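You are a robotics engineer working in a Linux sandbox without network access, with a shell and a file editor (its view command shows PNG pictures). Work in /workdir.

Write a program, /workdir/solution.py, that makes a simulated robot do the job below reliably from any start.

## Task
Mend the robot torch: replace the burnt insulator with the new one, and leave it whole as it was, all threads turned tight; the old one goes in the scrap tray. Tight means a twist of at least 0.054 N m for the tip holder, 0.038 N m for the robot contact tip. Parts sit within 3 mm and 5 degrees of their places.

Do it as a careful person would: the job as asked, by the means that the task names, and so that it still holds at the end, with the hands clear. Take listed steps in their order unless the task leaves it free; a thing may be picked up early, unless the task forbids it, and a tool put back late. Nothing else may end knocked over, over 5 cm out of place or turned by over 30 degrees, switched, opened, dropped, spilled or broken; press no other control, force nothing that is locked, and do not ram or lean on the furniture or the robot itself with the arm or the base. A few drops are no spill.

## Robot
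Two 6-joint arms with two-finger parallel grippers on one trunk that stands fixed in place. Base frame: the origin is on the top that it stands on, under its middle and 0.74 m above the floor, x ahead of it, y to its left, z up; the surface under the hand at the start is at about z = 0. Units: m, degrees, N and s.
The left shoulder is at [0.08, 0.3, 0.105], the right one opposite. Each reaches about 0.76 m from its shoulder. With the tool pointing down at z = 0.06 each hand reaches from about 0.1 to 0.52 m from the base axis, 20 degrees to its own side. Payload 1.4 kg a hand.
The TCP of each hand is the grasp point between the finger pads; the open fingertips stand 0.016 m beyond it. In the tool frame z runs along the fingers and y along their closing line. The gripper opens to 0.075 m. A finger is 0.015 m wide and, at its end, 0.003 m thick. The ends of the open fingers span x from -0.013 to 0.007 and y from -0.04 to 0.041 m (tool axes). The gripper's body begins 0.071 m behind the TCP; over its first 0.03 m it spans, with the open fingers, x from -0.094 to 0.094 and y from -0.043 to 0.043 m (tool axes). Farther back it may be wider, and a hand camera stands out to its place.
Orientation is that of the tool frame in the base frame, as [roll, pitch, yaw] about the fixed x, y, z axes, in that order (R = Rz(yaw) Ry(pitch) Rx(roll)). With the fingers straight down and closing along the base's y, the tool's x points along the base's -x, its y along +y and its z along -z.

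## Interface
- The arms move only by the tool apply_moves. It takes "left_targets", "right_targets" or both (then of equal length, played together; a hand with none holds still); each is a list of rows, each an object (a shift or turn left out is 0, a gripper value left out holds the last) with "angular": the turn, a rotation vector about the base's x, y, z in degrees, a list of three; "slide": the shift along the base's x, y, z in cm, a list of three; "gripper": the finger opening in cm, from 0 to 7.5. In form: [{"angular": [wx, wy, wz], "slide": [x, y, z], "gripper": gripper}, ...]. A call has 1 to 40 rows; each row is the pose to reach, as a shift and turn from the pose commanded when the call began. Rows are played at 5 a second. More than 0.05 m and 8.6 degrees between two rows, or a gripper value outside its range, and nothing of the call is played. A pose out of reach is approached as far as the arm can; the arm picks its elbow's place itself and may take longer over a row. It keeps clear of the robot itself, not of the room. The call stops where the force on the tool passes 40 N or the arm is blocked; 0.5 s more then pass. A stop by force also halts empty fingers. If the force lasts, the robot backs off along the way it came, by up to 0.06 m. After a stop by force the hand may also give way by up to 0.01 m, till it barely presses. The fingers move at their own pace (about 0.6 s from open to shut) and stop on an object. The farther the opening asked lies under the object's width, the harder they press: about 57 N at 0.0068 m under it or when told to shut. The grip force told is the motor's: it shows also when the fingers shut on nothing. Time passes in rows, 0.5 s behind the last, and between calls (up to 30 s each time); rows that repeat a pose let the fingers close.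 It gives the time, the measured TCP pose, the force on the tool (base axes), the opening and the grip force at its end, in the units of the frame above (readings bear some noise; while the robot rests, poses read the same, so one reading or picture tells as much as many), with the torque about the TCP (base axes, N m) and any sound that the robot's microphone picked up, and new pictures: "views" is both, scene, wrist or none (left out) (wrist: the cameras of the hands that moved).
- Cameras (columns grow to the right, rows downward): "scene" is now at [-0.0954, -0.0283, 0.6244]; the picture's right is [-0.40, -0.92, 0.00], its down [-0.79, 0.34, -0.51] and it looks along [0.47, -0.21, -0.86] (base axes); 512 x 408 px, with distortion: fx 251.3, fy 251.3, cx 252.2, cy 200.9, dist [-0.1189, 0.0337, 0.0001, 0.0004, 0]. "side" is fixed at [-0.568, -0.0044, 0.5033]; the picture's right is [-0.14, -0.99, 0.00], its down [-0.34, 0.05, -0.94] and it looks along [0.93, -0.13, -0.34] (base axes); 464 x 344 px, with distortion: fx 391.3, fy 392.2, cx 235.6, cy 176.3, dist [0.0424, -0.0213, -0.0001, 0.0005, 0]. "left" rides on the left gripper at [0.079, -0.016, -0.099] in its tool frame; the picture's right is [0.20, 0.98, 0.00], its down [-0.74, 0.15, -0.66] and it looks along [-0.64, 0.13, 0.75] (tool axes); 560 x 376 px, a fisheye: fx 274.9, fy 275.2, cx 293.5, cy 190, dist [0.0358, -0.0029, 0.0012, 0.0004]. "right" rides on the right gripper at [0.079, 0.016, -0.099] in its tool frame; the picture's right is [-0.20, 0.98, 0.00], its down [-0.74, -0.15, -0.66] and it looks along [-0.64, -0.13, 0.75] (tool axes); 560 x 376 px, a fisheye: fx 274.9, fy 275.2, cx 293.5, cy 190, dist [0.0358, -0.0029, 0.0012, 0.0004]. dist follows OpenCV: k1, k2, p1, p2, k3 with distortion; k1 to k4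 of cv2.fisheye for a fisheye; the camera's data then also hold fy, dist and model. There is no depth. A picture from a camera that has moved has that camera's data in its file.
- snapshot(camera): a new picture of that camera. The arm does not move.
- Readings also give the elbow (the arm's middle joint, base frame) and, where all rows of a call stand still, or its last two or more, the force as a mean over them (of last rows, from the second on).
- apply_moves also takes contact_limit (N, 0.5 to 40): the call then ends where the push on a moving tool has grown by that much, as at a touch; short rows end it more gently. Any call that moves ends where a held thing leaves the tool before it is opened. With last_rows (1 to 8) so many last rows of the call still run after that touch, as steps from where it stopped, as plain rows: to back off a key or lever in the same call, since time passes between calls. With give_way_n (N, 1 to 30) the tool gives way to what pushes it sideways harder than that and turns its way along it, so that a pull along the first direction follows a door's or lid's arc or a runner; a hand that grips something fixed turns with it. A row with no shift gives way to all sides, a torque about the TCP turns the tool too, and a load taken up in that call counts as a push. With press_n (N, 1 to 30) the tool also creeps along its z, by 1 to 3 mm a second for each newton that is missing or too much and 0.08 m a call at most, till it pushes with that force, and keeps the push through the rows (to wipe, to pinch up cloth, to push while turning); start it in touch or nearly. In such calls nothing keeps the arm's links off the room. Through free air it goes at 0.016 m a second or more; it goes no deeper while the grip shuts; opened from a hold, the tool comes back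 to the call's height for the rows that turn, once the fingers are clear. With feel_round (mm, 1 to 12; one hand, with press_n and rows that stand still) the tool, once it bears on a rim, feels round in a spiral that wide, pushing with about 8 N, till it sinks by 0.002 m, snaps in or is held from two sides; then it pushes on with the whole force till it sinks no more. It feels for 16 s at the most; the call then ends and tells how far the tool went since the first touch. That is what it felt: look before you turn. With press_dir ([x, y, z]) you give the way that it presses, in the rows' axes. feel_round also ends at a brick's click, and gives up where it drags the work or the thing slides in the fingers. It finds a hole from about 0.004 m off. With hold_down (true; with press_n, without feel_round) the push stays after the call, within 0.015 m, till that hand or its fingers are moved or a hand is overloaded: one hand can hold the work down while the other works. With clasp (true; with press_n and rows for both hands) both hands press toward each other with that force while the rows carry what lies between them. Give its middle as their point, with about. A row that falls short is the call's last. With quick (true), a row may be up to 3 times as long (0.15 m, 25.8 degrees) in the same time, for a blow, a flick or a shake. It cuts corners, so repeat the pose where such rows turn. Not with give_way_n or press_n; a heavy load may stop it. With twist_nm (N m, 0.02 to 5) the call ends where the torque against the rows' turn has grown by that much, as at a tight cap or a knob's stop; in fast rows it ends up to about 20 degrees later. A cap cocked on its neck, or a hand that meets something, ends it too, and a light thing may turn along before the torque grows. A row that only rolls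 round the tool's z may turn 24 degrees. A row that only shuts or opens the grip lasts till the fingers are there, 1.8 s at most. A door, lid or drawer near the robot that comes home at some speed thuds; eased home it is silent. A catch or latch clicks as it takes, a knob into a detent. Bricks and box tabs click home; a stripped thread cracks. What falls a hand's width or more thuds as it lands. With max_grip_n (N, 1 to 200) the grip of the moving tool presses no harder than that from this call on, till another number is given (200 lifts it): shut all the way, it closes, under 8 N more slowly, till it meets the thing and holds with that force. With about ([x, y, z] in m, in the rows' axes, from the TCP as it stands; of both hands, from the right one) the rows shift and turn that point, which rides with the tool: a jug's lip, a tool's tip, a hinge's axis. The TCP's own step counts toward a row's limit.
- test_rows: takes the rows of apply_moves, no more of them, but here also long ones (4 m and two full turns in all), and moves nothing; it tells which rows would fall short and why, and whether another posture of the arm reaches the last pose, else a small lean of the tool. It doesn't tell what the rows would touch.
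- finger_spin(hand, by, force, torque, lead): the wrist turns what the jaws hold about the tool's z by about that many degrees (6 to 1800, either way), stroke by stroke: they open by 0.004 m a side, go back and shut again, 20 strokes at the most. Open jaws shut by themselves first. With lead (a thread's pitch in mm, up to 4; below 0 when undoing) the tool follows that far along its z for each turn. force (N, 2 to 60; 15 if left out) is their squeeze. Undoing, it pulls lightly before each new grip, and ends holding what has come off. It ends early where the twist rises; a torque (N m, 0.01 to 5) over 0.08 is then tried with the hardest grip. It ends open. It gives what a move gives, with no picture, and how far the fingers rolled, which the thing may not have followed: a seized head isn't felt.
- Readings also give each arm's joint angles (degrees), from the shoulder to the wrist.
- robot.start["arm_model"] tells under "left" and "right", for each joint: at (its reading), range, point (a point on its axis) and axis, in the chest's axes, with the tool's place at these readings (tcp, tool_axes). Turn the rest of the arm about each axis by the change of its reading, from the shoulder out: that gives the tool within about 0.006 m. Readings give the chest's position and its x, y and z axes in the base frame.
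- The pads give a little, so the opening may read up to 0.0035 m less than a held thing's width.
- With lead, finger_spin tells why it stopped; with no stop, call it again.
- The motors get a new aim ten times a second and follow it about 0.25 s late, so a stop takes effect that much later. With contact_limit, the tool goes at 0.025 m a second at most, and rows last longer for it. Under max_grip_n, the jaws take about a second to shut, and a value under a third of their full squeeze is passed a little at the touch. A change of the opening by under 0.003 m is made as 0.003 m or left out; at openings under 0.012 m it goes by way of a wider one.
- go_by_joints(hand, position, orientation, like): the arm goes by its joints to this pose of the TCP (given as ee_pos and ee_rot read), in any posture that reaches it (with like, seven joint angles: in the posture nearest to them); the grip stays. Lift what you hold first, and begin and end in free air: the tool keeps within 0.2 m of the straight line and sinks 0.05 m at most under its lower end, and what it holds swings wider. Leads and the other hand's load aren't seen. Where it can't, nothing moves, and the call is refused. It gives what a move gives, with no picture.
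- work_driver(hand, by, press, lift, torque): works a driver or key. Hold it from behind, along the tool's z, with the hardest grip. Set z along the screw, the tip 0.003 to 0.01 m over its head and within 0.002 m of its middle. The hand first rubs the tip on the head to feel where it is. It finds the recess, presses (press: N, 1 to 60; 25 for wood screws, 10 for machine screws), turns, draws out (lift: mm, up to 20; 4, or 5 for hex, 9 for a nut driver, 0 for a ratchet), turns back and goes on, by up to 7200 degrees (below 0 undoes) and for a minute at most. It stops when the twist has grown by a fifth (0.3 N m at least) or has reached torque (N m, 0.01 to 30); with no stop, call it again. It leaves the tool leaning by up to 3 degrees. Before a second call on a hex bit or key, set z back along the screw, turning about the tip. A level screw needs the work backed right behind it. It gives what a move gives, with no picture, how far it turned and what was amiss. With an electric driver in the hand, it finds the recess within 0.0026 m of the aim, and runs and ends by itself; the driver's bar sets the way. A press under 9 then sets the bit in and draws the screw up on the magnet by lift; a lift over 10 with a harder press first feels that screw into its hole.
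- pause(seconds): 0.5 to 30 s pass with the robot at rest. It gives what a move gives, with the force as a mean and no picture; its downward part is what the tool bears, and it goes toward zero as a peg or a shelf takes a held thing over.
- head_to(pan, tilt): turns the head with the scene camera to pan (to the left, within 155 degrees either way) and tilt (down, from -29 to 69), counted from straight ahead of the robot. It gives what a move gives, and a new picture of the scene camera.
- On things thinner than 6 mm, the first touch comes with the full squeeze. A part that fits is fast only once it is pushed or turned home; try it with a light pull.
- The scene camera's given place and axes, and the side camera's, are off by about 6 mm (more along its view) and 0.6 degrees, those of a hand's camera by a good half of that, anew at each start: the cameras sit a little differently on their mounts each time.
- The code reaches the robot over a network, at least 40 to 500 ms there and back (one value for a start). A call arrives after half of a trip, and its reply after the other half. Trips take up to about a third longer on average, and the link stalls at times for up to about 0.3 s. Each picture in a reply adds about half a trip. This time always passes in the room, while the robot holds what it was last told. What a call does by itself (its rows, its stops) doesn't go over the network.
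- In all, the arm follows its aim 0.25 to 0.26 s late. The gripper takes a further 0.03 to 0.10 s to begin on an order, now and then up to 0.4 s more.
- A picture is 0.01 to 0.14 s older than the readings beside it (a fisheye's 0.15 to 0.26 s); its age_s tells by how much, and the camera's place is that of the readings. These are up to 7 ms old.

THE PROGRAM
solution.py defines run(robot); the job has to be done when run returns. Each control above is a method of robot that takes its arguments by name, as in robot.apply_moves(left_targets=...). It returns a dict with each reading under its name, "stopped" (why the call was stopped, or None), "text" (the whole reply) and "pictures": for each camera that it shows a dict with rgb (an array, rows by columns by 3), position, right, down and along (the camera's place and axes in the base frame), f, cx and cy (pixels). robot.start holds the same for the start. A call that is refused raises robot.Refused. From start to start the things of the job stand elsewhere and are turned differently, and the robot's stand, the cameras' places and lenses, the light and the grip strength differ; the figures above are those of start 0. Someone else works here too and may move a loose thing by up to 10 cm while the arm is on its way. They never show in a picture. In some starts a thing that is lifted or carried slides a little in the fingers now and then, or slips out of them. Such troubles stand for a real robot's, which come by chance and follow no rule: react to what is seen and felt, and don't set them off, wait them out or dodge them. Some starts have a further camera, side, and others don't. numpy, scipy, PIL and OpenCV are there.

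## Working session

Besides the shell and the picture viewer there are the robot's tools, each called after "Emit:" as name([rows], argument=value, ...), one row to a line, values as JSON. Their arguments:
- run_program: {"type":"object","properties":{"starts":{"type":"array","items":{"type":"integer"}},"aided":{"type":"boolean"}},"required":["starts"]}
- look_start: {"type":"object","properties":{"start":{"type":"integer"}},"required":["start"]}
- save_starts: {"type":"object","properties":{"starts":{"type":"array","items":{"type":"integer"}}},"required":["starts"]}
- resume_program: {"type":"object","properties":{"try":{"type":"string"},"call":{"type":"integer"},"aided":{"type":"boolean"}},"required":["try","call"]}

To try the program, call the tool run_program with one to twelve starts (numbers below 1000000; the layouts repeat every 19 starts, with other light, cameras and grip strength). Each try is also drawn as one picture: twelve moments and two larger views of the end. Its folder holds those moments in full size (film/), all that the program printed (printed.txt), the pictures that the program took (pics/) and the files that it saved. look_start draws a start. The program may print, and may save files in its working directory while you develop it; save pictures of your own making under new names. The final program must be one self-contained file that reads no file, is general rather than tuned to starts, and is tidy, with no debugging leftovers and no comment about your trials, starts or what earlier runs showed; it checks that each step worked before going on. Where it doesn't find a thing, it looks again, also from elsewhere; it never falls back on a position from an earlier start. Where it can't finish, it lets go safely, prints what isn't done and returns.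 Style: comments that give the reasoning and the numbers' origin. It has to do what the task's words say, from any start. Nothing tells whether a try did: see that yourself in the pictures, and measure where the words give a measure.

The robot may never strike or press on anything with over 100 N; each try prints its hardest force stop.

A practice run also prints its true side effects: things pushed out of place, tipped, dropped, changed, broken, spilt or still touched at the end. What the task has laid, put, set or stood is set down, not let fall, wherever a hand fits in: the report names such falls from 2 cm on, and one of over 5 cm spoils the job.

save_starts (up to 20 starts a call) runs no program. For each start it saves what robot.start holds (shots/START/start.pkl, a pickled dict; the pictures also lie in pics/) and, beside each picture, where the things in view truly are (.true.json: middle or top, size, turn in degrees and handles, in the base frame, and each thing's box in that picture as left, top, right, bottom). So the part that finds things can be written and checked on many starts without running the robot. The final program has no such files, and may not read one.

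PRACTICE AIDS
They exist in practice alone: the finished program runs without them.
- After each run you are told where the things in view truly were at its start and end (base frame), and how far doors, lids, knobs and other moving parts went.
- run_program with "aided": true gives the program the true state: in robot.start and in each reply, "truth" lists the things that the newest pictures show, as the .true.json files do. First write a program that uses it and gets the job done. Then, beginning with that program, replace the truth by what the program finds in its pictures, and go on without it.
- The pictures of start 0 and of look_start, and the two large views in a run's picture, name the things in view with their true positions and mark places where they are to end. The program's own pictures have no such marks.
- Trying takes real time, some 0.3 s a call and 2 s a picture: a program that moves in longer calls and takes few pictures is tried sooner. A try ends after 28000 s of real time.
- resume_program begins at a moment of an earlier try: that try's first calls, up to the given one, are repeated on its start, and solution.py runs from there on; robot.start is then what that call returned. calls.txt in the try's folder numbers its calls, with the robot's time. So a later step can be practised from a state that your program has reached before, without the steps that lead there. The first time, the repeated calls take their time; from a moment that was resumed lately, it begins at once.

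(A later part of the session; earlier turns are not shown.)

```bash
cd /workdir; f(){ cut -c1-200 runs/026_start$1/log.txt | grep -v '^  File' | awk '!/ hold / || /CHANGED/' | awk "/^$2/{f=1} /^$3/{f=0} f"; }; echo ==6; f 6 6 7 | head -36; echo ==5; f 5 3 4; echo ==11; f 11 1 2; f 11 3 4;  f 11 6 7
```

```text
==6
6 screw in the tip holder (call 166, real 539s)
  [170|395s] inspect tip holder at [249.38 256.45  61.9 ] -> foot [248.25 255.61   8.9 ] axis [-0.  0.  1.] share 0.79 *[0.246, 0.259, 0.029] y67.0 t0
  [176|410s] grip tip holder w=11.3 lean 6.0 tilt 0 yaw -0 at [248.96 256.1    9.32]
  TEST DROP tip holder from [384.56 263.97 105.41]
    ![182] t=422.4 ['stopped in row 12 (left hand): the held thing left the tool; the commanded pose is now the measured one']
>>> Trying again: the tip holder left the fingers.
  [186|431s] inspect tip holder at [354.83 263.77  53.  ] -> foot [310.19 253.27   9.86] axis [ 0.82  0.57 -0.07] share 0.84 *[0.324, 0.268, 0.008] y127.0 t94
    ![189] t=440.0 ["stopped in row 5 (left hand): the force on the tool changed by as much as was asked; the commanded pose now lies on the row's line, as far along as the tool got"]
>>> Trying again: the fingers met something on their way to the tip holder.
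  [194|452s] inspect tip holder at [356.03 285.53   6.22] -> foot [309.78 253.08   9.92] axis [ 0.83  0.56 -0.07] share 0.72 *[0.324, 0.268, 0.008] y127.0 t94
    ![197] t=460.7 ["stopped in row 7 (left hand): the force on the tool changed by as much as was asked; the commanded pose now lies on the row's line, as far along as the tool got"]
>>> Trying again: the fingers met something on their way to the tip holder.
  [202|472s] inspect tip holder at [354.24 282.09   5.35] -> foot [309.84 254.25  10.32] axis [ 0.83  0.56 -0.08] share 0.82 *[0.324, 0.268, 0.008] y127.0 t94
    ![205] t=481.8 ["stopped in row 7 (left hand): the force on the tool changed by as much as was asked; the commanded pose now lies on the row's line, as far along as the tool got"]
>>> Trying again: the fingers met something on their way to the tip holder.
  [210|494s] inspect tip holder at [351.81 281.44   6.2 ] -> foot [309.96 254.21  10.42] axis [ 0.82  0.56 -0.08] share 0.78 *[0.324, 0.268, 0.008] y127.0 t94
    ![213] t=502.6 ["stopped in row 4 (left hand): the force on the tool changed by as much as was asked; the commanded pose now lies on the row's line, as far along as the tool got"]
>>> Trying again: the fingers met something on their way to the tip holder.
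  [218|514s] inspect tip holder at [355.79 284.19   6.44] -> foot [309.81 253.66   9.29] axis [ 0.83  0.56 -0.06] share 0.74 *[0.324, 0.268, 0.008] y127.0 t94
    ![221] t=523.3 ["stopped in row 6 (left hand): the force on the tool changed by as much as was asked; the commanded pose now lies on the row's line, as far along as the tool got"]
>>> Trying again: the fingers met something on their way to the tip holder.
  [226|535s] inspect tip holder at [354.04 282.33   5.25] -> foot [309.91 253.06   9.38] axis [ 0.82  0.56 -0.06] share 0.87 *[0.324, 0.268, 0.008] y127.0 t94
>>> Trying again: the hand was held up on its way.
  [232|554s] inspect tip holder at [353.64 282.83   6.04] -> foot [310.09 253.26   9.84] axis [ 0.83  0.56 -0.07] share 0.74 *[0.324, 0.268, 0.008] y127.0 t94
    ![235] t=562.6 ["stopped in row 4 (left hand): the force on the tool changed by as much as was asked; the commanded pose now lies on the row's line, as far along as the tool got"]
>>> Trying again: the fingers met something on their way to the tip holder.
  [240|574s] inspect tip holder at [356.19 285.41   6.37] -> foot [309.78 253.36  10.41] axis [ 0.82  0.57 -0.08] share 0.74 *[0.324, 0.268, 0.008] y128.0 t94
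  [250|594s] grip tip holder w=10.6 lean 9.4 tilt 90 yaw 39 at [309.3  255.38  10.62]
  [259|611s] let go at [345.2  111.35  10.  ] r=0.34
>>> Trying again: the tip holder is not standing.
  [265|625s] inspect tip holder at [384.66 146.73  10.24] -> foot [345.74 111.07   8.42] axis [ 0.74  0.68 -0.04] share 0.88 *[0.359, 0.13, 0.008] y135.0 t94
  [275|645s] grip tip holder w=10.7 lean 56.5 tilt 0 yaw 67 at [342.6  111.99   8.18]
  [283|662s] let go at [362.53 143.61   0.  ] r=0.34
>>> Trying again: the tip holder needs a better hold.
  [289|674s] inspect tip holder at [363.15 142.67  53.  ] -> foot [359.08 145.8    0.  ] axis [-0.  0.  1.] share 0.79 *[0.357, 0.15, 0.02] y2.0 t0
  [295|686s] grip tip holder w=11.6 lean 6.0 tilt 0 yaw -0 at [359.55 145.69   0.26]
==5
3 unscrew the tip holder (call 55, real 152s)
  [99|228s] grip tip holder w=11.2 lean -5.0 tilt 0 yaw -0 at [309.19 191.65  77.  ]
  TEST DROP tip holder from [284.44 175.05 105.44]
>>> Trying again: the tip holder left the fingers.
  [107|239s] inspect tip holder at [284.23 174.95  53.  ] -> no *[0.25, 0.215, 0.008] y44.0 t94
  [112|252s] inspect tip holder at [218.68 223.62  29.55] -> foot [259.92 197.89   7.52] axis [-0.67  0.74 -0.03] share 0.75 *[0.25, 0.215, 0.008] y44.0 t94
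>>> Trying again: there is no clear way for the hand.
  [116|272s] inspect tip holder at [224.54 237.34   6.07] -> foot [259.93 197.37   8.31] axis [-0.66  0.75 -0.04] share 0.85 *[0.25, 0.215, 0.008] y44.0 t94
  [125|292s] grip tip holder w=10.5 lean 31.8 tilt 90 yaw -26 at [261.7  192.74   9.16]
  [135|313s] let go at [232.87 225.16  10.  ] r=0.19
>>> Trying again: the tip holder is not standing.
  [142|335s] inspect tip holder at [189.78 194.3   10.31] -> foot [230.29 222.03   8.14] axis [-0.82 -0.57 -0.04] share 0.67 *[0.218, 0.215, 0.008] y128.0 t94
  [148|355s] grip tip holder w=11.0 lean 2.4 tilt 90 yaw 75 at [231.61 222.92   8.34]
  [157|368s] let go at [202.67 221.51  10.  ] r=0.17
>>> Trying again: the tip holder is not standing.
  [164|390s] inspect tip holder at [156.71 195.11   9.84] -> foot [201.35 219.75   6.82] axis [-0.88 -0.48 -0.01] share 0.71 *[0.187, 0.214, 0.008] y122.0 t94
    ![168] t=414.1 ["left hand out of reach, approached as far as the arm can: row 3 (row 3: the arm would meet the robot's body; short by 0.007 m and 0.0 degrees)"]
>>> Trying again: the fingers met something on their way to the tip holder.
  [173|429s] inspect tip holder at [152.97 193.97   6.11] -> foot [201.26 220.07   7.23] axis [-0.87 -0.49 -0.02] share 0.75 *[0.187, 0.214, 0.008] y122.0 t94
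    ![176] t=441.0 ["stopped in row 6 (left hand): the force on the tool changed by as much as was asked; the commanded pose now lies on the row's line, as far along as the tool got"]
  [180|446s] grip tip holder w=10.5 lean -53.7 tilt 3 yaw 79 at [203.77 221.12   7.92]
  [191|469s] let go at [204.02 220.97   0.  ] r=0.17
==11
1 take off the nozzle (call 27, real 77s)
  [30|54s] grip nozzle w=26.1 lean 10.0 tilt 0 yaw -0 at [ 291.47 -182.41   48.  ]
    ![31] t=56.9 ['heard: pop']
  TEST DROP nozzle from [ 293.15 -231.94  158.45]
    ![35] t=64.0 ['heard: thud']
>>> Trying again: the nozzle left the fingers.
  [40|77s] inspect nozzle at [ 293.3  -232.12   44.  ] -> foot [ 264.54 -256.11   12.96] axis [-0.72 -0.7   0.01] share 0.98 *[0.237, -0.287, 0.014] y-46.0 t90
    ![42] t=91.7 ["right hand out of reach, approached as far as the arm can: row 5 (row 5: the arm would meet the robot's body; short by 0.015 m and 2.0 degrees)"]
    ![44] t=93.5 ["right hand out of reach, approached as far as the arm can: row 1 (row 1: the arm would meet the robot's body; short by 0.008 m and 1.0 degrees)"]
>>> Trying again: the fingers met something on their way to the nozzle.
  [49|112s] inspect nozzle at [ 230.04 -287.9    13.11] -> foot [ 264.45 -256.68   12.35] axis [-0.72 -0.69  0.02] share 0.96 *[0.237, -0.287, 0.014] y-46.0 t90
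  [53|127s] grip nozzle w=25.7 lean 23.8 tilt 90 yaw 42 at [ 265.6  -255.76   14.2 ]
    ![56] t=136.6 ['heard: thud', 'stopped in row 29 (right hand): the held thing left the tool; the commanded pose is now the measured one']
>>> Trying again: the nozzle left the fingers.
  [60|151s] inspect nozzle at [ 245.81 -312.21   44.  ] -> foot [ 298.34 -337.28   15.99] axis [ 0.06 -1.   -0.05] share 0.97 *[0.307, -0.382, 0.014] y-179.0 t90
  [64|165s] grip nozzle w=25.7 lean 56.9 tilt 0 yaw -64 at [ 295.22 -338.28   15.26]
  [73|185s] let go at [ 292.39 -337.33    0.  ] r=0.24
3 unscrew the tip holder (call 90, real 325s)
  [132|345s] grip tip holder w=11.2 lean -5.1 tilt 0 yaw 0 at [ 291.87 -183.21   77.  ]
  [135|349s] hold tip holder d=[ 0.35 -0.03  1.12] a=[0.42 1.13] s=0.28 | wide d=[-1.06 -0.1  14.55] a=[-0.99  1.54] s=0.76 CHANGED *[0.299, -0.182, 0.097] y131.0 t0
>>> Trying again: the tip holder has slid in the fingers.
  TEST DROP tip holder from [ 293.91 -182.01   83.79]
  [140|357s] hold tip holder d=[ 0.71 -0.33  0.65] a=[0.   0.59] s=0.31 | wide d=[ 0.96  0.   10.71] a=[0.77 0.01] s=0.78 CHANGED *[0.437, -0.184, 0.051] y173.0 t1
>>> Trying again: the tip holder has slid in the fingers.
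  [148|372s] let go at [ 431.43 -182.84    0.  ] r=0.40
6 screw in the tip holder (call 188, real 648s)
  [192|453s] inspect tip holder at [ 429.46 -181.04   53.  ] -> foot [ 430.62 -182.07    0.  ] axis [-0.  0.  1.] share 0.77 *[0.438, -0.18, 0.02] y68.0 t0
  [198|463s] grip tip holder w=11.6 lean -5.3 tilt 0 yaw -0 at [ 428.9  -181.12   -0.17]
  [208|479s] let go at [ 291.   -183.81   76.95] r=0.27
  [208|479s] pecks 1: (-1.1 -0.2 0.5) dz=-0.0
  [210|481s] seat tip holder dz=1.8 share 0.76 *[0.299, -0.182, 0.097] y76.0 t0
    ![235] t=592.5 ['stopped in row 25 (right hand): the torque grew by the amount asked; the commanded pose is now the measured one']
  [245|609s] twist True lags [0.6 1.2 1.1 1.3 1.1 1.8 2.7 0.3]
  [248|613s] seat tip holder dz=0.1 share 0.73 *[0.299, -0.182, 0.093] y76.0 t0
```

```bash
cd /workdir && wc -l src/*.py && cat src/g_job.py
```

```text
  228 src/a_geom.py
  158 src/b_hand.py
  187 src/c_calib.py
  126 src/d_shape.py
  289 src/e_room.py
   82 src/f_hold.py
  836 src/g_job.py
 1906 total


# ---------------------------------------------------------------- the job

class Job:
    SPREAD = 14 * MM  # how much wider than a part the fingers open
    PITCH = 1.25 * MM  # the holder's thread, M8
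    FREE = 4 * MM  # how far above its seat the holder rests when its thread is out
    NEST = 9 * MM  # the height of the holder's foot when it stands in the parked diffuser
    # Viewpoints for the calibration, round the nozzle: outward, leftward, height, yaw, lean, the lean's direction.
    # They move every joint both ways and keep the fingertips 2 cm above the nozzle.
    VIEWPOINTS = [(-0.03, 0.0, 0.19, 0, 20, 0), (-0.08, 0.06, 0.20, -35, 25, -20), (0.03, 0.09, 0.22, -70, 30, -10),
                  (0.0, 0.04, 0.185, -75, 12, 0), (-0.12, 0.0, 0.24, 0, 25, 0), (-0.10, -0.02, 0.18, 10, 5, 0),
                  (-0.08, -0.06, 0.20, 35, 25, 25), (0.0, -0.04, 0.185, 75, 12, 0), (0.03, -0.09, 0.22, 70, 30, 10),
                  (0.0, 0.0, 0.26, 0, 35, 0), (-0.04, 0.02, 0.185, -20, 35, 15), (-0.02, -0.01, 0.185, 20, 20, -20)]

    def __init__(self, robot):
        self.robot = robot
        self.room = Room()
        self.hand = self.hold = self.torch = self.tray = None
        self.feet, self.axes = {}, {}  # of the parts that are not in the hand
        self.scenes = [View(robot.start["pictures"]["scene"])]  # the head's pictures during the survey
        self.goal = np.zeros(3), np.eye(3)  # the pose last made for
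        self.failed = []  # those at which this step has gone astray
        self.shunned = [np.zeros(3)]  # no part is parked here: by the head's pole, or where the nozzle was in the way
        self.screwed = True  # whether the holder is in its thread
        self.flats = 0.0  # a yaw at which the fingers meet flats of the holder's hexagon

    def note(self, part, foot, axis=UP):
        """Keep where a part is. Off the torch it is one more post; on it, it makes the torch higher."""
        self.room.posts.pop(part, None)
        self.feet.pop(part, None)
        if foot is not None:
            self.feet[part], self.axes[part] = foot, axis
            if not self.on_torch(part):
                line = np.linspace(foot, foot + axis * part.height, 1 if self.stands(part) else 7)
                top = foot[2] + part.height if self.stands(part) else line[:, 2].max() + part.radius
                self.room.posts[part] = (line, part.radius, top)
        tops = [foot[2] + other.height for other, foot in self.feet.items() if self.on_torch(other)]
        self.room.posts["torch"] = (self.torch, NOZZLE.radius, max(tops + [HOLDER.mouth]))

    def on_torch(self, part):
        return self.feet[part][2] > 0.04 and beside(self.feet[part], self.torch) < 0.01

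    def stands(self, part):
        return self.axes[part][2] > 0.95

    # ------------------------------------------------------------ moving about

    def outward(self, point):
        return bearing(point - self.hand.chain.foot)

    def clearance(self, p, R, opening, ignore=(), carried=None):
        """The least gap between the hand, in any of these poses, and the room; the further below 0, the more overlap."""
        points = hand_points(opening)
        tips = points[:, 2] > -0.015  # these alone may come down to the table
        if carried is not None:
            points, tips = np.vstack([points, carried.points()]), np.r_[tips, [False] * len(carried.points())]
        points = np.atleast_2d(p)[:, None] + points @ np.reshape(R, (-1, 3, 3)).transpose(0, 2, 1)
        gaps = np.minimum(self.room.gaps(points, ignore), np.where(tips, 1.0, points[..., 2]))
        return gaps.min() if gaps.min() > 0 else -0.02 - 1e-3 * (gaps <= 0).sum(1).max()

    def elbow_room(self, p, R, part, ignore, enough):
        """The open hand's clearance at a part, as far as it matters. It counts less where a try has failed already."""
        room = min(self.clearance(p, R, part.across + self.SPREAD, ignore), enough)
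        failures = sum(beside(p, a) < 0.015 and norm(turn_of(R @ A.T)) < 25 for a, A in self.failed)
        return room * 0.3 ** failures if room > 0 else room - 0.01 * failures

    def way_to(self, p, R, opening):
        """Joint angles up, across and down to a pose, no higher than it takes to pass everything by 18 mm."""
        hand = self.hand
        ends = [hand.pose(), (p, R)]
        # Close to its own base the hand can't rise straight up: it slants outward as it does.
        slants = [max(0.17 - beside(a, hand.chain.foot), 0.0) * heading(self.outward(a)) for a, _ in ends]
        best_gap, best_path = 0.004, None
        for z in np.arange(max(a[2] + norm(slant) for (a, _), slant in zip(ends, slants)), 0.3, 0.015):
            tops = [at_height(a + slant, z) for (a, _), slant in zip(ends, slants)]
            first, last = [(top, hand.leant(top, A)) for top, (_, A) in zip(tops, ends)]
            rows = max(norm(last[0] - first[0]) / 0.025, norm(turn_of(last[1] @ first[1].T)) / 7.5)
            across = np.linspace(hand.joints_for(*first)[0], hand.joints_for(*last)[0], int(rows) + 2)
            path = np.vstack([hand.line(*first, 0.02)[:-1], across, hand.line(p, R, 0.015, start=last)])
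            if np.isfinite(path).all():
                gap = self.clearance(*hand.pose(across), max(hand.width, opening or 0), carried=self.hold)
                if gap > best_gap + 0.5 * MM:
                    best_gap, best_path = gap, path
                if gap > 0.018:
                    break
        return best_path

    def go(self, path, opening=None):
        """Run a free way. The soft arm can be held up without any stop by force, so its arrival is checked too."""
        hand = self.hand
        stopped = hand.follow(path, opening=opening)
        self.check_grip()
        if stopped != "out of reach" and (stopped or norm(hand.pose()[0] - hand.pose(path[-1])[0]) > 0.015):
            hand.follow(path[np.abs(path - hand.q).max(1).argmin()::-1], free=False)
            raise Astray("the hand was held up on its way")

    def travel(self, p, R, opening=None):
        self.goal = p, R
        path = self.way_to(p, self.hand.leant(p, R), opening)
        if path is None:
            raise Astray("there is no clear way for the hand")
        self.go(path, opening)

    def step_back(self, rise):
        """Raise the hand."""
        p, R = self.hand.pose()
        p = p + rise * UP
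        self.hand.move(p, self.hand.leant(p, R), 0.008)

    def best_yaw(self, hold, foot, rise, ignore):
        """(merit, yaw) for taking or leaving a part at this foot and `rise` above it; the merit is mostly clearance."""
        out = self.outward(foot)
        most = 105 if beside(foot, self.hand.chain.foot) > 0.14 else 60  # nearer, the wrist would meet the arm
        yaws = out + np.arange(-most, most + 1, 15.0)
        p, R = (np.array(a) for a in zip(*[hold.pose(foot, yaw) for yaw in yaws]))
        q = self.hand.joints_for(p - 3 * MM * UP, R) + self.hand.joints_for(p + rise * UP, R)
        # A part that has to be laid down should lie across the arm's direction: there the wrist leans farthest.
        liking = -0.006 * (hold.tilt > 45) * np.abs(R @ hold.axis @ heading(out)) - 2e-5 * np.abs(yaws - out)
        options = [(self.elbow_room(p[k], R[k], hold.part, ignore, 0.02) + liking[k], yaws[k])
                   for k in np.flatnonzero(np.isfinite(q[:, 0]))]
        return max(options, default=(-np.inf, out))

    # ------------------------------------------------------------ looking

    def look(self):
        view = self.hand.look()
        if self.hold is not None:
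            part = self.hold.part
            view.carried = silhouette(view, view.tool_p + view.tool_R @ (self.hold.foot - 0.01 * self.hold.axis),
                                      view.tool_R @ self.hold.axis, part.radius + 4 * MM, part.height + 0.015)
        return view

    def look_at(self, point, distance, aside=0.0, ignore=()):
        """A picture with the fingers pointing at a point, from about `aside` degrees off the arm's own direction."""
        hand, out = self.hand, self.outward(point)
        at, axes = hand.camera()
        # The hand can't stand over a point close to its own base, but the wide lens sees that from beside.
        aim = point + max(0.18 - beside(point, hand.chain.foot), 0.0) * heading(out)
        options = itertools.product((0.0, 0.03, 0.06, 0.1), range(-90, 91, 15), (8, 20, 35, -8, -25))
        for more, yaw, lean in sorted(options, key=lambda o: o[0] / 0.03 + (abs(o[1] - aside) + abs(o[2] - 8)) / 30):
            R = tool_axes(out + yaw, lean)
            p = aim - (distance + more) * R[:, 2]
            sight_line = np.linspace(p + R @ at, point, 30)
            right, down, along = (point - sight_line[0]) @ R @ axes
            if (abs(right) < 0.8 * along and abs(down) < 0.5 * along and hand.reaches(p, R)
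                    and self.clearance(p, R, hand.width, carried=self.hold) > 0.012
                    and self.room.gaps(sight_line[sight_line[:, 2] > Room.CLAMP], ignore).min(initial=1) > 0):
                path = self.way_to(p, R, None)
                if path is not None:
                    self.go(path)
                    return self.look()
        return None

    def scene(self, pan=None):
        reply = self.robot.snapshot(camera="scene") if pan is None else self.robot.head_to(pan=float(pan), tilt=60.0)
        return View(reply["pictures"]["scene"])

    def look_around(self, place=None):
        """Pictures from higher up: of a place from three sides, or else of the table all round the arm."""
        spots = [(self.hand.chain.foot + 0.2 * heading(self.outward(self.torch) + swing), aside)
                 for swing, aside in ((0, 0), (40, 60), (-40, -60), (80, 0), (-80, 0))]
        for spot, aside in spots if place is None else [(place, 0), (place, 75), (place, -75)]:
            view = self.look_at(at_height(spot, 0.06), 0.11, aside)
            if view is not None:
                yield view
            # The hand now stands elsewhere, so the head may see what it hid.
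            yield self.scene(bearing(spot))

    def survey(self):
        """Find the torch, calibrate the arm on its side of the table, and map what stands about."""
        scenes = self.scenes
        pan = self.robot.start["head pan, tilt"][0]
        for swing in (0, 25, -25, 50, -50, None):
            found = part_blobs(scenes[-1], NOZZLE, NOZZLE.seat + NOZZLE.band.mean())
            if found:
                break
            if swing is None:
                raise Trouble("the torch was not found")
            scenes.append(self.scene(pan + swing))
        self.torch = at_height(found[0], 0.0)
        hand = self.hand = Hand(self.robot, "left" if self.torch[1] > 0 else "right")
        p, R = hand.pose()
        hand.move(at_height(p, 0.195), hand.leant(at_height(p, 0.205), R), opening=0.075)
        out, views = self.outward(self.torch), []
        for ahead, left, z, yaw, lean, toward in self.VIEWPOINTS:
            p = self.torch + ahead * heading(out) + left * heading(out + 90) + z * UP
            q = hand.joints_for(p, hand.leant(p, tool_axes(out + yaw, lean, out + toward)))[0]
            if np.isfinite(q).all():
                hand.follow(np.linspace(hand.q, q, int(np.abs(q - hand.q).max() / 7) + 2)[1:])
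                views.append(hand.look())
                if abs(left) > 0.08:
                    scenes.append(self.scene())
        points = calibrate(hand, views)

        # The arm's own frame is off by up to a centimetre and a degree or so: stand it by the nozzle's axis.
        foot = sight(views, NOZZLE, at_height(self.torch, NOZZLE.seat), 0.035)
        if foot is None:
            raise Trouble("the hand's camera did not find the nozzle")
        foot, axis, _ = refit(views, NOZZLE, foot, UP, (5, 5, 5), 2)
        R = turn(np.degrees(np.cross(axis, UP)))
        t = at_height(self.torch, NOZZLE.seat) - R @ foot
        hand.chain.shift(R, t)
        for view in views:
            hand.place(view)

        for part in (NOZZLE, DIFFUSER, HOLDER, BURNT):
            self.note(part, at_height(self.torch, part.seat))
        other = Hand(self.robot, "right" if hand.side == "left" else "left")
        # The robot itself: the head's pole on its foot, both arms' bases, and the idle hand.
        self.room.posts.update(pole=(np.zeros(3), 0.025, 0.7), socket=(np.zeros(3), 0.06, 0.03),
                               base=(hand.chain.foot, 0.055, 0.25), plate=(hand.chain.foot, 0.07, 0.01),
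                               far_base=(other.chain.foot, 0.1, 0.4), idle=(other.pose()[0], 0.11, 0.4))
        self.room.add_points(points @ R.T + t)
        self.room.add_views(scenes)
        self.room.add_views(views)

    def find_things(self):
        for view in itertools.chain(self.scenes[::-1], self.look_around(self.torch), self.look_around()):
            if self.tray is None:
                self.tray = next(iter(blobs(view, "yellow", 0.012, TRAY_AREA)), None)
            if FRESH not in self.feet:
                self.note(FRESH, next((at_height(p, 0.0) for p in part_blobs(view, FRESH, FRESH.band.mean())), None))
            if self.tray is not None and FRESH in self.feet:
                return
        raise Trouble("the tray was not found" if self.tray is None else "the new insulator was not found")

    def leads(self, view, part, near):
        """Places within reach where a picture shows a part's colour, known things aside; the nearest come first."""
        taken = np.zeros_like(view.hidden)
        for other, (feet, radius, top) in self.room.posts.items():
            if other is not part:
                taken |= silhouette(view, feet * [1, 1, 0], UP, radius, top)
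        # Its colour is higher up if it stands than if it lies; the height between suits both.
        points = part_blobs(view, part, (part.band.mean() + part.across / 2) / 2)
        return sorted((p for p in points if not looked_up(view, taken, p) and beside(p, self.hand.chain.foot) < 0.58),
                      key=lambda p: beside(p, near))

    def inspect(self, part, point, floor):
        """Look closely from two sides for a part whose colour may be at a point.

        Returns the share of its outline that was found, its foot, its axis and the pictures.
        """
        views, nothing = [], (0.0, point, UP, [])
        self.note(part, at_height(point, floor))
        for aside in (-30, 30):
            view = self.look_at(at_height(point, floor + part.height), 0.045, aside, (part,))
            if view is None:
                return nothing
            views.append(view)
            if in_tray(view, at_height(point, TRAY_FLOOR)):
                floor = max(floor, TRAY_FLOOR)
            foot = sight([view], part, at_height(point, floor), 0.014)
            leads = [foot + part.band.mean() * UP] if foot is not None else self.leads(view, part, point)
< truncated lines 265-539 >
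...)
        if foot is None:
            raise Astray(f"the {part.name} is not standing")
        self.note(part, at_height(foot, z))

    def insert(self, axis, mouth, rest, yaw):
        """Feed the held part over or into an edge at height `mouth`, and press it down to `rest` with a few newtons.

        Where it lands on the edge, it is lifted and tried again, at places that spiral out like a
        sunflower's seeds. The soft arm gives outward as it presses, so they start 0.8 mm inward.
        """
        for attempt in range(16):
            spot = axis - 0.8 * MM * heading(yaw) + 0.65 * MM * np.sqrt(attempt) * heading(yaw + 42.5 + 137.5 * attempt)
            above = at_height(spot, mouth + 3 * MM)
            self.bring(above, yaw, 0.005, free=not attempt)
            if attempt % 3 == 1:
                self.check_hold()
            self.hand.settle(*self.hold.pose(above, yaw), self.hold.foot)
            if self.bring(at_height(spot, mouth - 5.5 * MM), yaw, 0.0015, free=False) < 3 * MM:
                break
        else:
            self.hold.sound = False
            raise Astray(f"the {self.hold.part.name} did not go in")
        axis = (axis + self.held_foot()) / 2
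        for press in (2.5 * MM, 6 * MM):
            if self.bring(at_height(axis, rest - press), yaw, free=False) < press + 0.7 * MM:
                break
        self.ease_off(yaw)

    def ease_off(self, yaw):
        """Take the push off the held part, so that the arm doesn't spring when the fingers open, and let go."""
        foot = self.held_foot()
        self.bring(foot - 1.5 * MM * UP, yaw, 0.01, free=False)
        self.let_go(foot)

    def nest(self):
        """Stand the held holder in the parked diffuser, whose bore takes its thread with 2 mm to spare.

        It can just stand by itself too, which will do where the diffuser is not at hand.
        """
        foot = self.feet[DIFFUSER]
        room, yaw = self.best_yaw(self.hold, foot + self.NEST * UP, 0.035, (DIFFUSER,))
        if room < 0 or not self.hold.sound:
            return self.park()
        self.travel(*self.hold.pose(foot + (DIFFUSER.height + 0.02) * UP, yaw))
        view = self.check_hold()
        foot = sight([view], DIFFUSER, foot, 8 * MM)
        if foot is None:
            self.room.add_views([view])
            return self.park()
        self.note(DIFFUSER, foot)
        self.insert(foot, foot[2] + DIFFUSER.height, foot[2] + self.NEST, yaw)
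        self.check_standing(HOLDER, foot[2] + self.NEST)

    def put_aside(self):
        return self.nest() if self.hold.part is HOLDER else self.park()

    def put_on(self):
        """Put the held part on the torch; the holder comes to rest on its thread."""
        part = self.hold.part
        rest = part.seat + (self.FREE if part is HOLDER else 0.0)
        yaw = self.best_yaw(self.hold, at_height(self.torch, rest), part.over + 0.008 - rest, ("torch",))[1]
        self.travel(*self.hold.pose(at_height(self.torch, part.over + 0.009), yaw))
        self.check_hold()
        if part.over > part.mouth:
            above = at_height(self.torch, part.over + 0.004)
            self.bring(above, yaw)
            self.hand.settle(*self.hold.pose(above, yaw), self.hold.foot, 1.2 * MM)
        self.insert(self.torch, part.mouth, rest, yaw)
        self.note(part, at_height(self.torch, max(self.feet[part][2], rest)))
        for _ in range(3 if part is NOZZLE else 1):
            if part is NOZZLE:
                self.push_nozzle()
            self.step_back(0.02)
            if self.sits(part, rest):
                return
        raise Astray(f"the {part.name} is not down on its seat")

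    def push_nozzle(self):
        """Grip the nozzle anew, with the fingers upright so that it doesn't jam, and push it through its catch."""
        self.reach_for(NOZZLE, to_carry=False)
        yaw = self.hand.yaw()
        self.close_on(NOZZLE)
        # It snaps in when the aim lies 17 to 24 mm below it, at about 15 N.
        for press in np.array([10, 17, 24, 30]) * MM:
            high = self.bring(at_height(self.torch, NOZZLE.seat - press), yaw, free=False) - press
            if high < 0.7 * MM and press > 0.02:
                break
        self.ease_off(yaw)
        self.note(NOZZLE, at_height(self.torch, NOZZLE.seat))

    def find_tray(self):
        """The middle of the tray's floor, from a close picture."""
        views = itertools.chain(self.look_around(self.tray), self.look_around())
        places = itertools.chain([self.tray], (p for view in views for p in blobs(view, "yellow", 0.012, TRAY_AREA)))
        for place in itertools.islice(places, 8):
            for _ in range(3):
                view = self.look_at(at_height(place, 0.01), 0.12)
                if view is None:
                    break
                yellow = looked_up(view, colours(view)["yellow"], self.room.cells + 0.012 * UP).astype(np.uint8)
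                depth = distance_transform_edt(cv2.morphologyEx(yellow, cv2.MORPH_CLOSE, np.ones((5, 5)))) * Room.CELL
                if depth.max() < 0.015:
                    break
                middle = self.room.cells[depth > 0.8 * depth.max()].mean(0)
                shift, place = beside(middle, place), middle
                if depth.max() > 0.032 and shift < 0.04:
                    self.room.add_views([view])
                    return at_height(place, TRAY_FLOOR)
        raise Trouble("the tray was not found")

    def scrap(self):
        """Set the burnt insulator down in the middle of the tray."""
        self.tray = self.find_tray()
        # In the tray's middle the fingers clear its walls whichever way they stand, so the room above them decides.
        merit, yaw = self.best_yaw(self.hold, self.tray + 0.03 * UP, 0.017, ())
        if merit == -np.inf:
            raise Astray("the tray is out of reach with this hold")
        self.travel(*self.hold.pose(self.tray + 0.045 * UP, yaw))
        if not in_tray(self.check_hold(), self.tray):
            raise Astray("the tray has been moved")
        self.stand_down(self.tray, yaw)
        self.check_standing(BURNT, TRAY_FLOOR)

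    # ------------------------------------------------------------ the threads

    def arc(self, hold, z0, z1, yaw0, yaw1):
        """Joint angles that turn the hand about the torch's axis, with the held foot going from z0 to z1."""
        f = np.linspace(0, 1, int(abs(yaw1 - yaw0) / 7.5) + 2)[1:]
        poses = [hold.pose(at_height(self.torch, z0 + k * (z1 - z0)), yaw0 + k * (yaw1 - yaw0)) for k in f]
        path = self.hand.joints_for(*(np.array(a) for a in zip(*poses)), margin=0.0)
        if not np.isfinite(path).all():
            raise Trouble("the wrist cannot turn that far")
        return path

    def present_yaw(self):
        out = self.outward(self.torch)
        return out + wrap(self.hand.yaw() - out)

    def straddle(self, hold, z, yaw):
        """Bring the open fingers down round the holder on the torch."""
        p, R = hold.pose(at_height(self.torch, z), yaw)
        self.travel(p + 0.015 * UP, R, opening=HEXAGON + self.SPREAD)
        self.hand.move(p, R, 0.005, contact_limit=10)

    def regrip(self, hold, z, yaw, squeeze):
        """Open just clear of the hexagon's corners, turn to a yaw, and shut again."""
        if self.hand.width < HEXAGON + 6 * MM:
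            self.hand.grip(HEXAGON + 10 * MM)
        self.hand.follow(self.arc(hold, z, z, self.present_yaw(), yaw))
        self.hand.grip(0.0, squeeze)
        if not 0.01 < self.hand.width < 0.021:
            raise Trouble("the fingers did not close on the tip holder")

    def stroke_ends(self):
        """Two yaws on the flats, half a turn apart, about the arm's own direction."""
        low = self.outward(self.torch) - 120
        low += (self.flats - low) % 60
        return low, low + 180

    def unscrew(self):
        """Turn the holder out of its thread, tip and all: three turns, and half a one to spare."""
        hand, z, out = self.hand, self.feet[HOLDER][2], self.outward(self.torch)
        self.straddle(ON_HEXAGON, z, out + 20)
        # The fingers shut 2 mm further on the flats than on the corners; three light grips tell where the flats are.
        wave = 0.0
        for yaw in out + np.array([20, 0, -20]):
            self.regrip(ON_HEXAGON, z, yaw, 8)
            wave -= hand.width * np.exp(6j * np.radians(yaw))
        self.flats = np.degrees(np.angle(wave)) / 6
        low, high = self.stroke_ends()
        for _ in range(7):
            self.regrip(ON_HEXAGON, z, low, 25)
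            z0, z = z, min(z + self.PITCH / 2, HOLDER.seat + self.FREE)
            hand.follow(self.arc(ON_HEXAGON, z0, z, low, high), free=False)
        hand.grip(HEXAGON + self.SPREAD)
        self.screwed = False
        self.note(HOLDER, at_height(self.torch, z))

    def twist(self, hold, z, lag, most):
        """Turn clockwise in small steps till the wrist stays `lag` degrees behind its aim. Returns whether it did.

        The wrist's angle is a far finer gauge than its torque reading: 0.14 N m a degree beyond 0.45 of friction.
        """
        hand, start = self.hand, self.present_yaw()
        for yaw in np.arange(start - 3, start - most, -3):
            q = self.arc(hold, z, z, yaw, yaw)[-1]
            hand.send([q + hand.sag + np.sign(q - hand.q) * Hand.FRICTION * [1, 1, 1, 1, 1, 0]] * 2)
            if abs(hand.aim[5] - hand.sag[5] - hand.q[5]) > lag:
                hand.follow([hand.q], free=False)
                return True
        return False

    def screw_in(self):
        """Put the held holder in and turn it home."""
        hand, z, turned, tight = self.hand, HOLDER.seat + self.FREE, 0.0, False
        self.put_on()
        self.screwed = True
        self.straddle(ON_HEXAGON, z, self.stroke_ends()[1])
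        for _ in range(16):
            low, high = self.stroke_ends()
            self.regrip(ON_HEXAGON, z, high, 25)
            # The loose holder turns its flats to the fingers (they read 15.7 mm), unless these meet its corners (17.8).
            if hand.width > HEXAGON:
                self.flats += 20
                continue
            z0, z = z, max(z - self.PITCH / 2, HOLDER.seat)
            press = 2.5 * MM if turned < 300 else 0.0  # a light push makes the thread catch
            snug = hand.follow(self.arc(ON_HEXAGON, z0 - press, z - press, high, low), free=False, twist_nm=0.05)
            self.flats = self.present_yaw()
            turned += high - self.flats
            if snug:
                # The last stretch takes 0.1 N m and ends at a hard stop. 2.3 degrees are 0.26 N m; twice that does no harm.
                self.regrip(ON_HEXAGON, z, self.stroke_ends()[1], 40)
                tight = self.twist(ON_HEXAGON, z, 2.3, 60)
                self.flats = self.present_yaw()
                if tight:
                    break
        hand.grip(HEXAGON + self.SPREAD)
        self.step_back(0.033)
        if not (self.sits(HOLDER, HOLDER.seat) and tight and turned > 700):
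            raise Astray("the tip holder did not come tight on its seat")

    def tighten_tip(self):
        """The tip was never undone; a twist of about 0.09 N m on it makes sure that it is tight."""
        yaw = self.outward(self.torch) + 40
        self.straddle(ON_TIP, HOLDER.seat, yaw)
        for _ in range(8):
            self.regrip(ON_TIP, HOLDER.seat, yaw, 40)
            tight = self.twist(ON_TIP, HOLDER.seat, 1.1, 80)
            self.hand.grip(HEXAGON + self.SPREAD)
            if tight:
                return
        raise Trouble("the contact tip did not come tight")

    # ------------------------------------------------------------ the whole

    def persist(self, action, *arguments):
        """Carry out an action. Whatever goes astray, it is begun anew from how things then stand."""
        self.failed = []
        for _ in range(14):
            try:
                return action(*arguments)
            except Astray as trouble:
                print(f"Trying again: {trouble}.")
                self.failed.append(self.goal)
        raise Trouble("the step kept going astray")

    def shift(self, part, leave):
        """Take a part, unless it is in the hand already, and leave it somewhere."""
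        if self.hold is None:
            views = [] if self.on_torch(part) else self.locate(part)
            # One that has fallen into the tray is set down properly, unless the fingers can't get at it there.
            if part is BURNT and len(self.failed) > 3 and views and in_tray(views[-1], self.feet[part]):
                return
            self.take(part, views)
        if leave != self.put_aside and not (self.delivers(self.hold) and (self.hold.sound or part is BURNT)):
            self.put_aside()
            raise Astray(f"the {part.name} needs a better hold")
        leave()

    def move_nozzle(self):
        """Park the nozzle at another place."""
        self.shunned.append(self.feet[NOZZLE])
        self.persist(self.shift, NOZZLE, self.put_aside)

    def steps(self):
        """The job's steps: what each does, its action and that action's arguments."""
        return [("find the torch", self.survey),
                ("find the new insulator and the tray", self.find_things),
                ("take off the nozzle", self.shift, NOZZLE, self.put_aside),
                ("take off the diffuser", self.shift, DIFFUSER, self.put_aside),
                ("unscrew the tip holder", self.shift, HOLDER, self.put_aside),
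                ("put the burnt insulator in the tray", self.shift, BURNT, self.scrap),
                ("fit the new insulator", self.shift, FRESH, self.put_on),
                ("screw in the tip holder", self.shift, HOLDER, self.screw_in),
                ("tighten the contact tip", self.tighten_tip),
                ("fit the diffuser", self.shift, DIFFUSER, self.put_on),
                ("push on the nozzle", self.shift, NOZZLE, self.put_on)]

    def withdraw(self):
        """Set down what the hand holds, and raise it clear."""
        for _ in range(3):
            if self.hold is not None:
                try:
                    self.put_aside()
                except Trouble as trouble:
                    print(f"While letting go: {trouble}.")
        if self.hand is not None and self.hold is None:
            self.hand.grip(min(self.hand.width + self.SPREAD, 0.075))
            self.step_back(max(0.19 - self.hand.pose()[0][2], 0.0))


def run(robot):
    job = Job(robot)
    steps = job.steps()
    try:
        while steps:
            job.persist(*steps[0][1:])
            steps.pop(0)
        print("The torch is mended.")
    except Exception as trouble:  # whatever it is, the hand must still let go safely
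        print(f"Stopped: {trouble}. Not done: {'; '.join(step[0] for step in steps)}.")
    try:
        job.withdraw()
    except Exception as trouble:
        print(f"The hand could not be cleared: {trouble}.")
```

```bash
cd /workdir && cat src/f_hold.py
```

```text
# ---------------------------------------------------------------- a part in the fingers

def in_tool_frame(view):
    """A hand's picture posed in the tool frame. What lies between the fingers is hidden by their fronts alone."""
    at, axes = view.tool_R.T @ (view.p - view.tool_p), view.tool_R.T @ view.R
    view = copy.copy(view)
    view.__dict__.pop("colours", None)
    view.hidden = gripper_mask(view, at, axes, 1, FINGER_HULL[FINGER_HULL[:, 0] >= 0])
    colours(view)
    view.p, view.R = at, axes
    return view


class Hold:
    """How a part sits between the fingers: its foot and its axis in the tool frame."""

    PINCH = np.array([1.0, 0.0, 15.5]) * MM  # the middle of the fingertips' edges
    CORNER = 4.5 * MM  # how far their corners lie from it; leaning lowers one of them

    def __init__(self, part, foot, axis, sound=True):
        self.part, self.foot, self.axis = part, foot, axis
        self.sound = sound  # known well enough to put the part on the torch
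        self.pinch = max((self.PINCH - foot) @ axis, 0.0)
        self.skew = turn(np.degrees(np.cross(axis, unit(axis * [1, 0, 1]))))
        upright = np.degrees(np.arctan2(-axis[0], -axis[2]))
        # The tool's lean for setting the part down. Beyond -30 or 36 degrees, each degree brings the gripper's
        # body 2.2 mm nearer the table. So the part may have to be let go tilted, or else be laid down.
        spare = self.pinch / (2.2 * MM)
        self.lean = float(np.clip(upright, -30 - spare, 36 + spare))
        if abs(upright - self.lean) > part.steady:
            self.lean = upright - 90 * np.sign(upright)
        self.tilt = abs(upright - self.lean)
        self.lift = part.radius * np.sin(np.radians(self.tilt)) * UP  # of the foot's middle, when the part touches down

    @classmethod
    def planned(cls, part, lean, pinch=None):
        """The hold on an upright part, with the fingertips' lowest corner `pinch` above its foot."""
        axis = tool_axes(0, lean).T @ UP
        return cls(part, cls.PINCH - axis * ((pinch or part.pinch) + cls.CORNER * abs(axis[0])), axis)

    def pose(self, foot, yaw):
        """The tool's pose that stands the part on this point."""
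        R = tool_axes(yaw, self.lean) @ self.skew
        return foot - R @ self.foot, R

    def points(self):
        circle = turn(np.arange(0, 360, 60.0)[:, None] * self.axis) @ [0.0, self.part.radius, 0.0]
        return np.vstack([self.foot + self.axis * z + circle for z in np.linspace(0, self.part.height, 4)])

    def as_seen(self, view):
        """The hold that a picture from the hand shows: this very one, unless the part has moved in the fingers."""
        part, pivot = self.part, self.foot + self.axis * self.pinch
        view = in_tool_frame(view)

        def oddness(foot, axis):
            """A part slides along its axis as a rule; one picture hardly tells a swing from a sideways shift."""
            aside = norm(np.cross(pivot - foot, axis))
            return 0.004 * angle_between(axis, self.axis) + 0.015 * aside / MM

        foot, axis, share = refit([view], part, self.foot, self.axis, (1, 0.4, 3), 3)
        if share < 0.72:
            moves = np.array(list(itertools.product(np.arange(-2 * MM, part.height - self.pinch, MM), np.arange(-3, 4) * MM)))
            guesses = []
            for swing, skew in itertools.product(range(-42, 43, 3), (-6, 0, 6) if part is NOZZLE else (0,)):
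                turned = turn([skew, swing, 0]) @ self.axis
                shifts = moves @ [-turned, np.cross([0, 1, 0], turned)]
                score, place = best_place(view, part, pivot - turned * self.pinch, shifts, turned)
                guesses.append((score - oddness(place, turned), place, turned))
            fits = [refit([view], part, *guess[1:], (1.5, 0.4, 3), 3) for guess in sorted(guesses, key=lambda g: -g[0])[:6]]
            foot, axis, _ = max([(foot, axis, share + 0.2)] + fits, key=lambda fit: fit[2] - oddness(*fit[:2]))
        moved, swung = norm(foot + axis * self.pinch - pivot), angle_between(axis, self.axis)
        ends = [view.pixels(f + part.band[:, None] * a) for f, a in ((foot, axis), (self.foot, self.axis))]
        # On a part that has not moved, the fit is off by up to 3 mm and 4 degrees, and its ends by 5 pixels.
        if (moved < 3.5 * MM and swung < 4.5) or np.abs(ends[0] - ends[1])[:, 1].max() < 5:
            return self
        return Hold(part, foot, axis, self.sound and moved < 6 * MM and swung < 10)


ON_HEXAGON = Hold.planned(HOLDER, 0, 12.5 * MM)  # the fingertips stay 3 mm above the insulator
ON_TIP = Hold.planned(HOLDER, 0, 45.5 * MM)
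```

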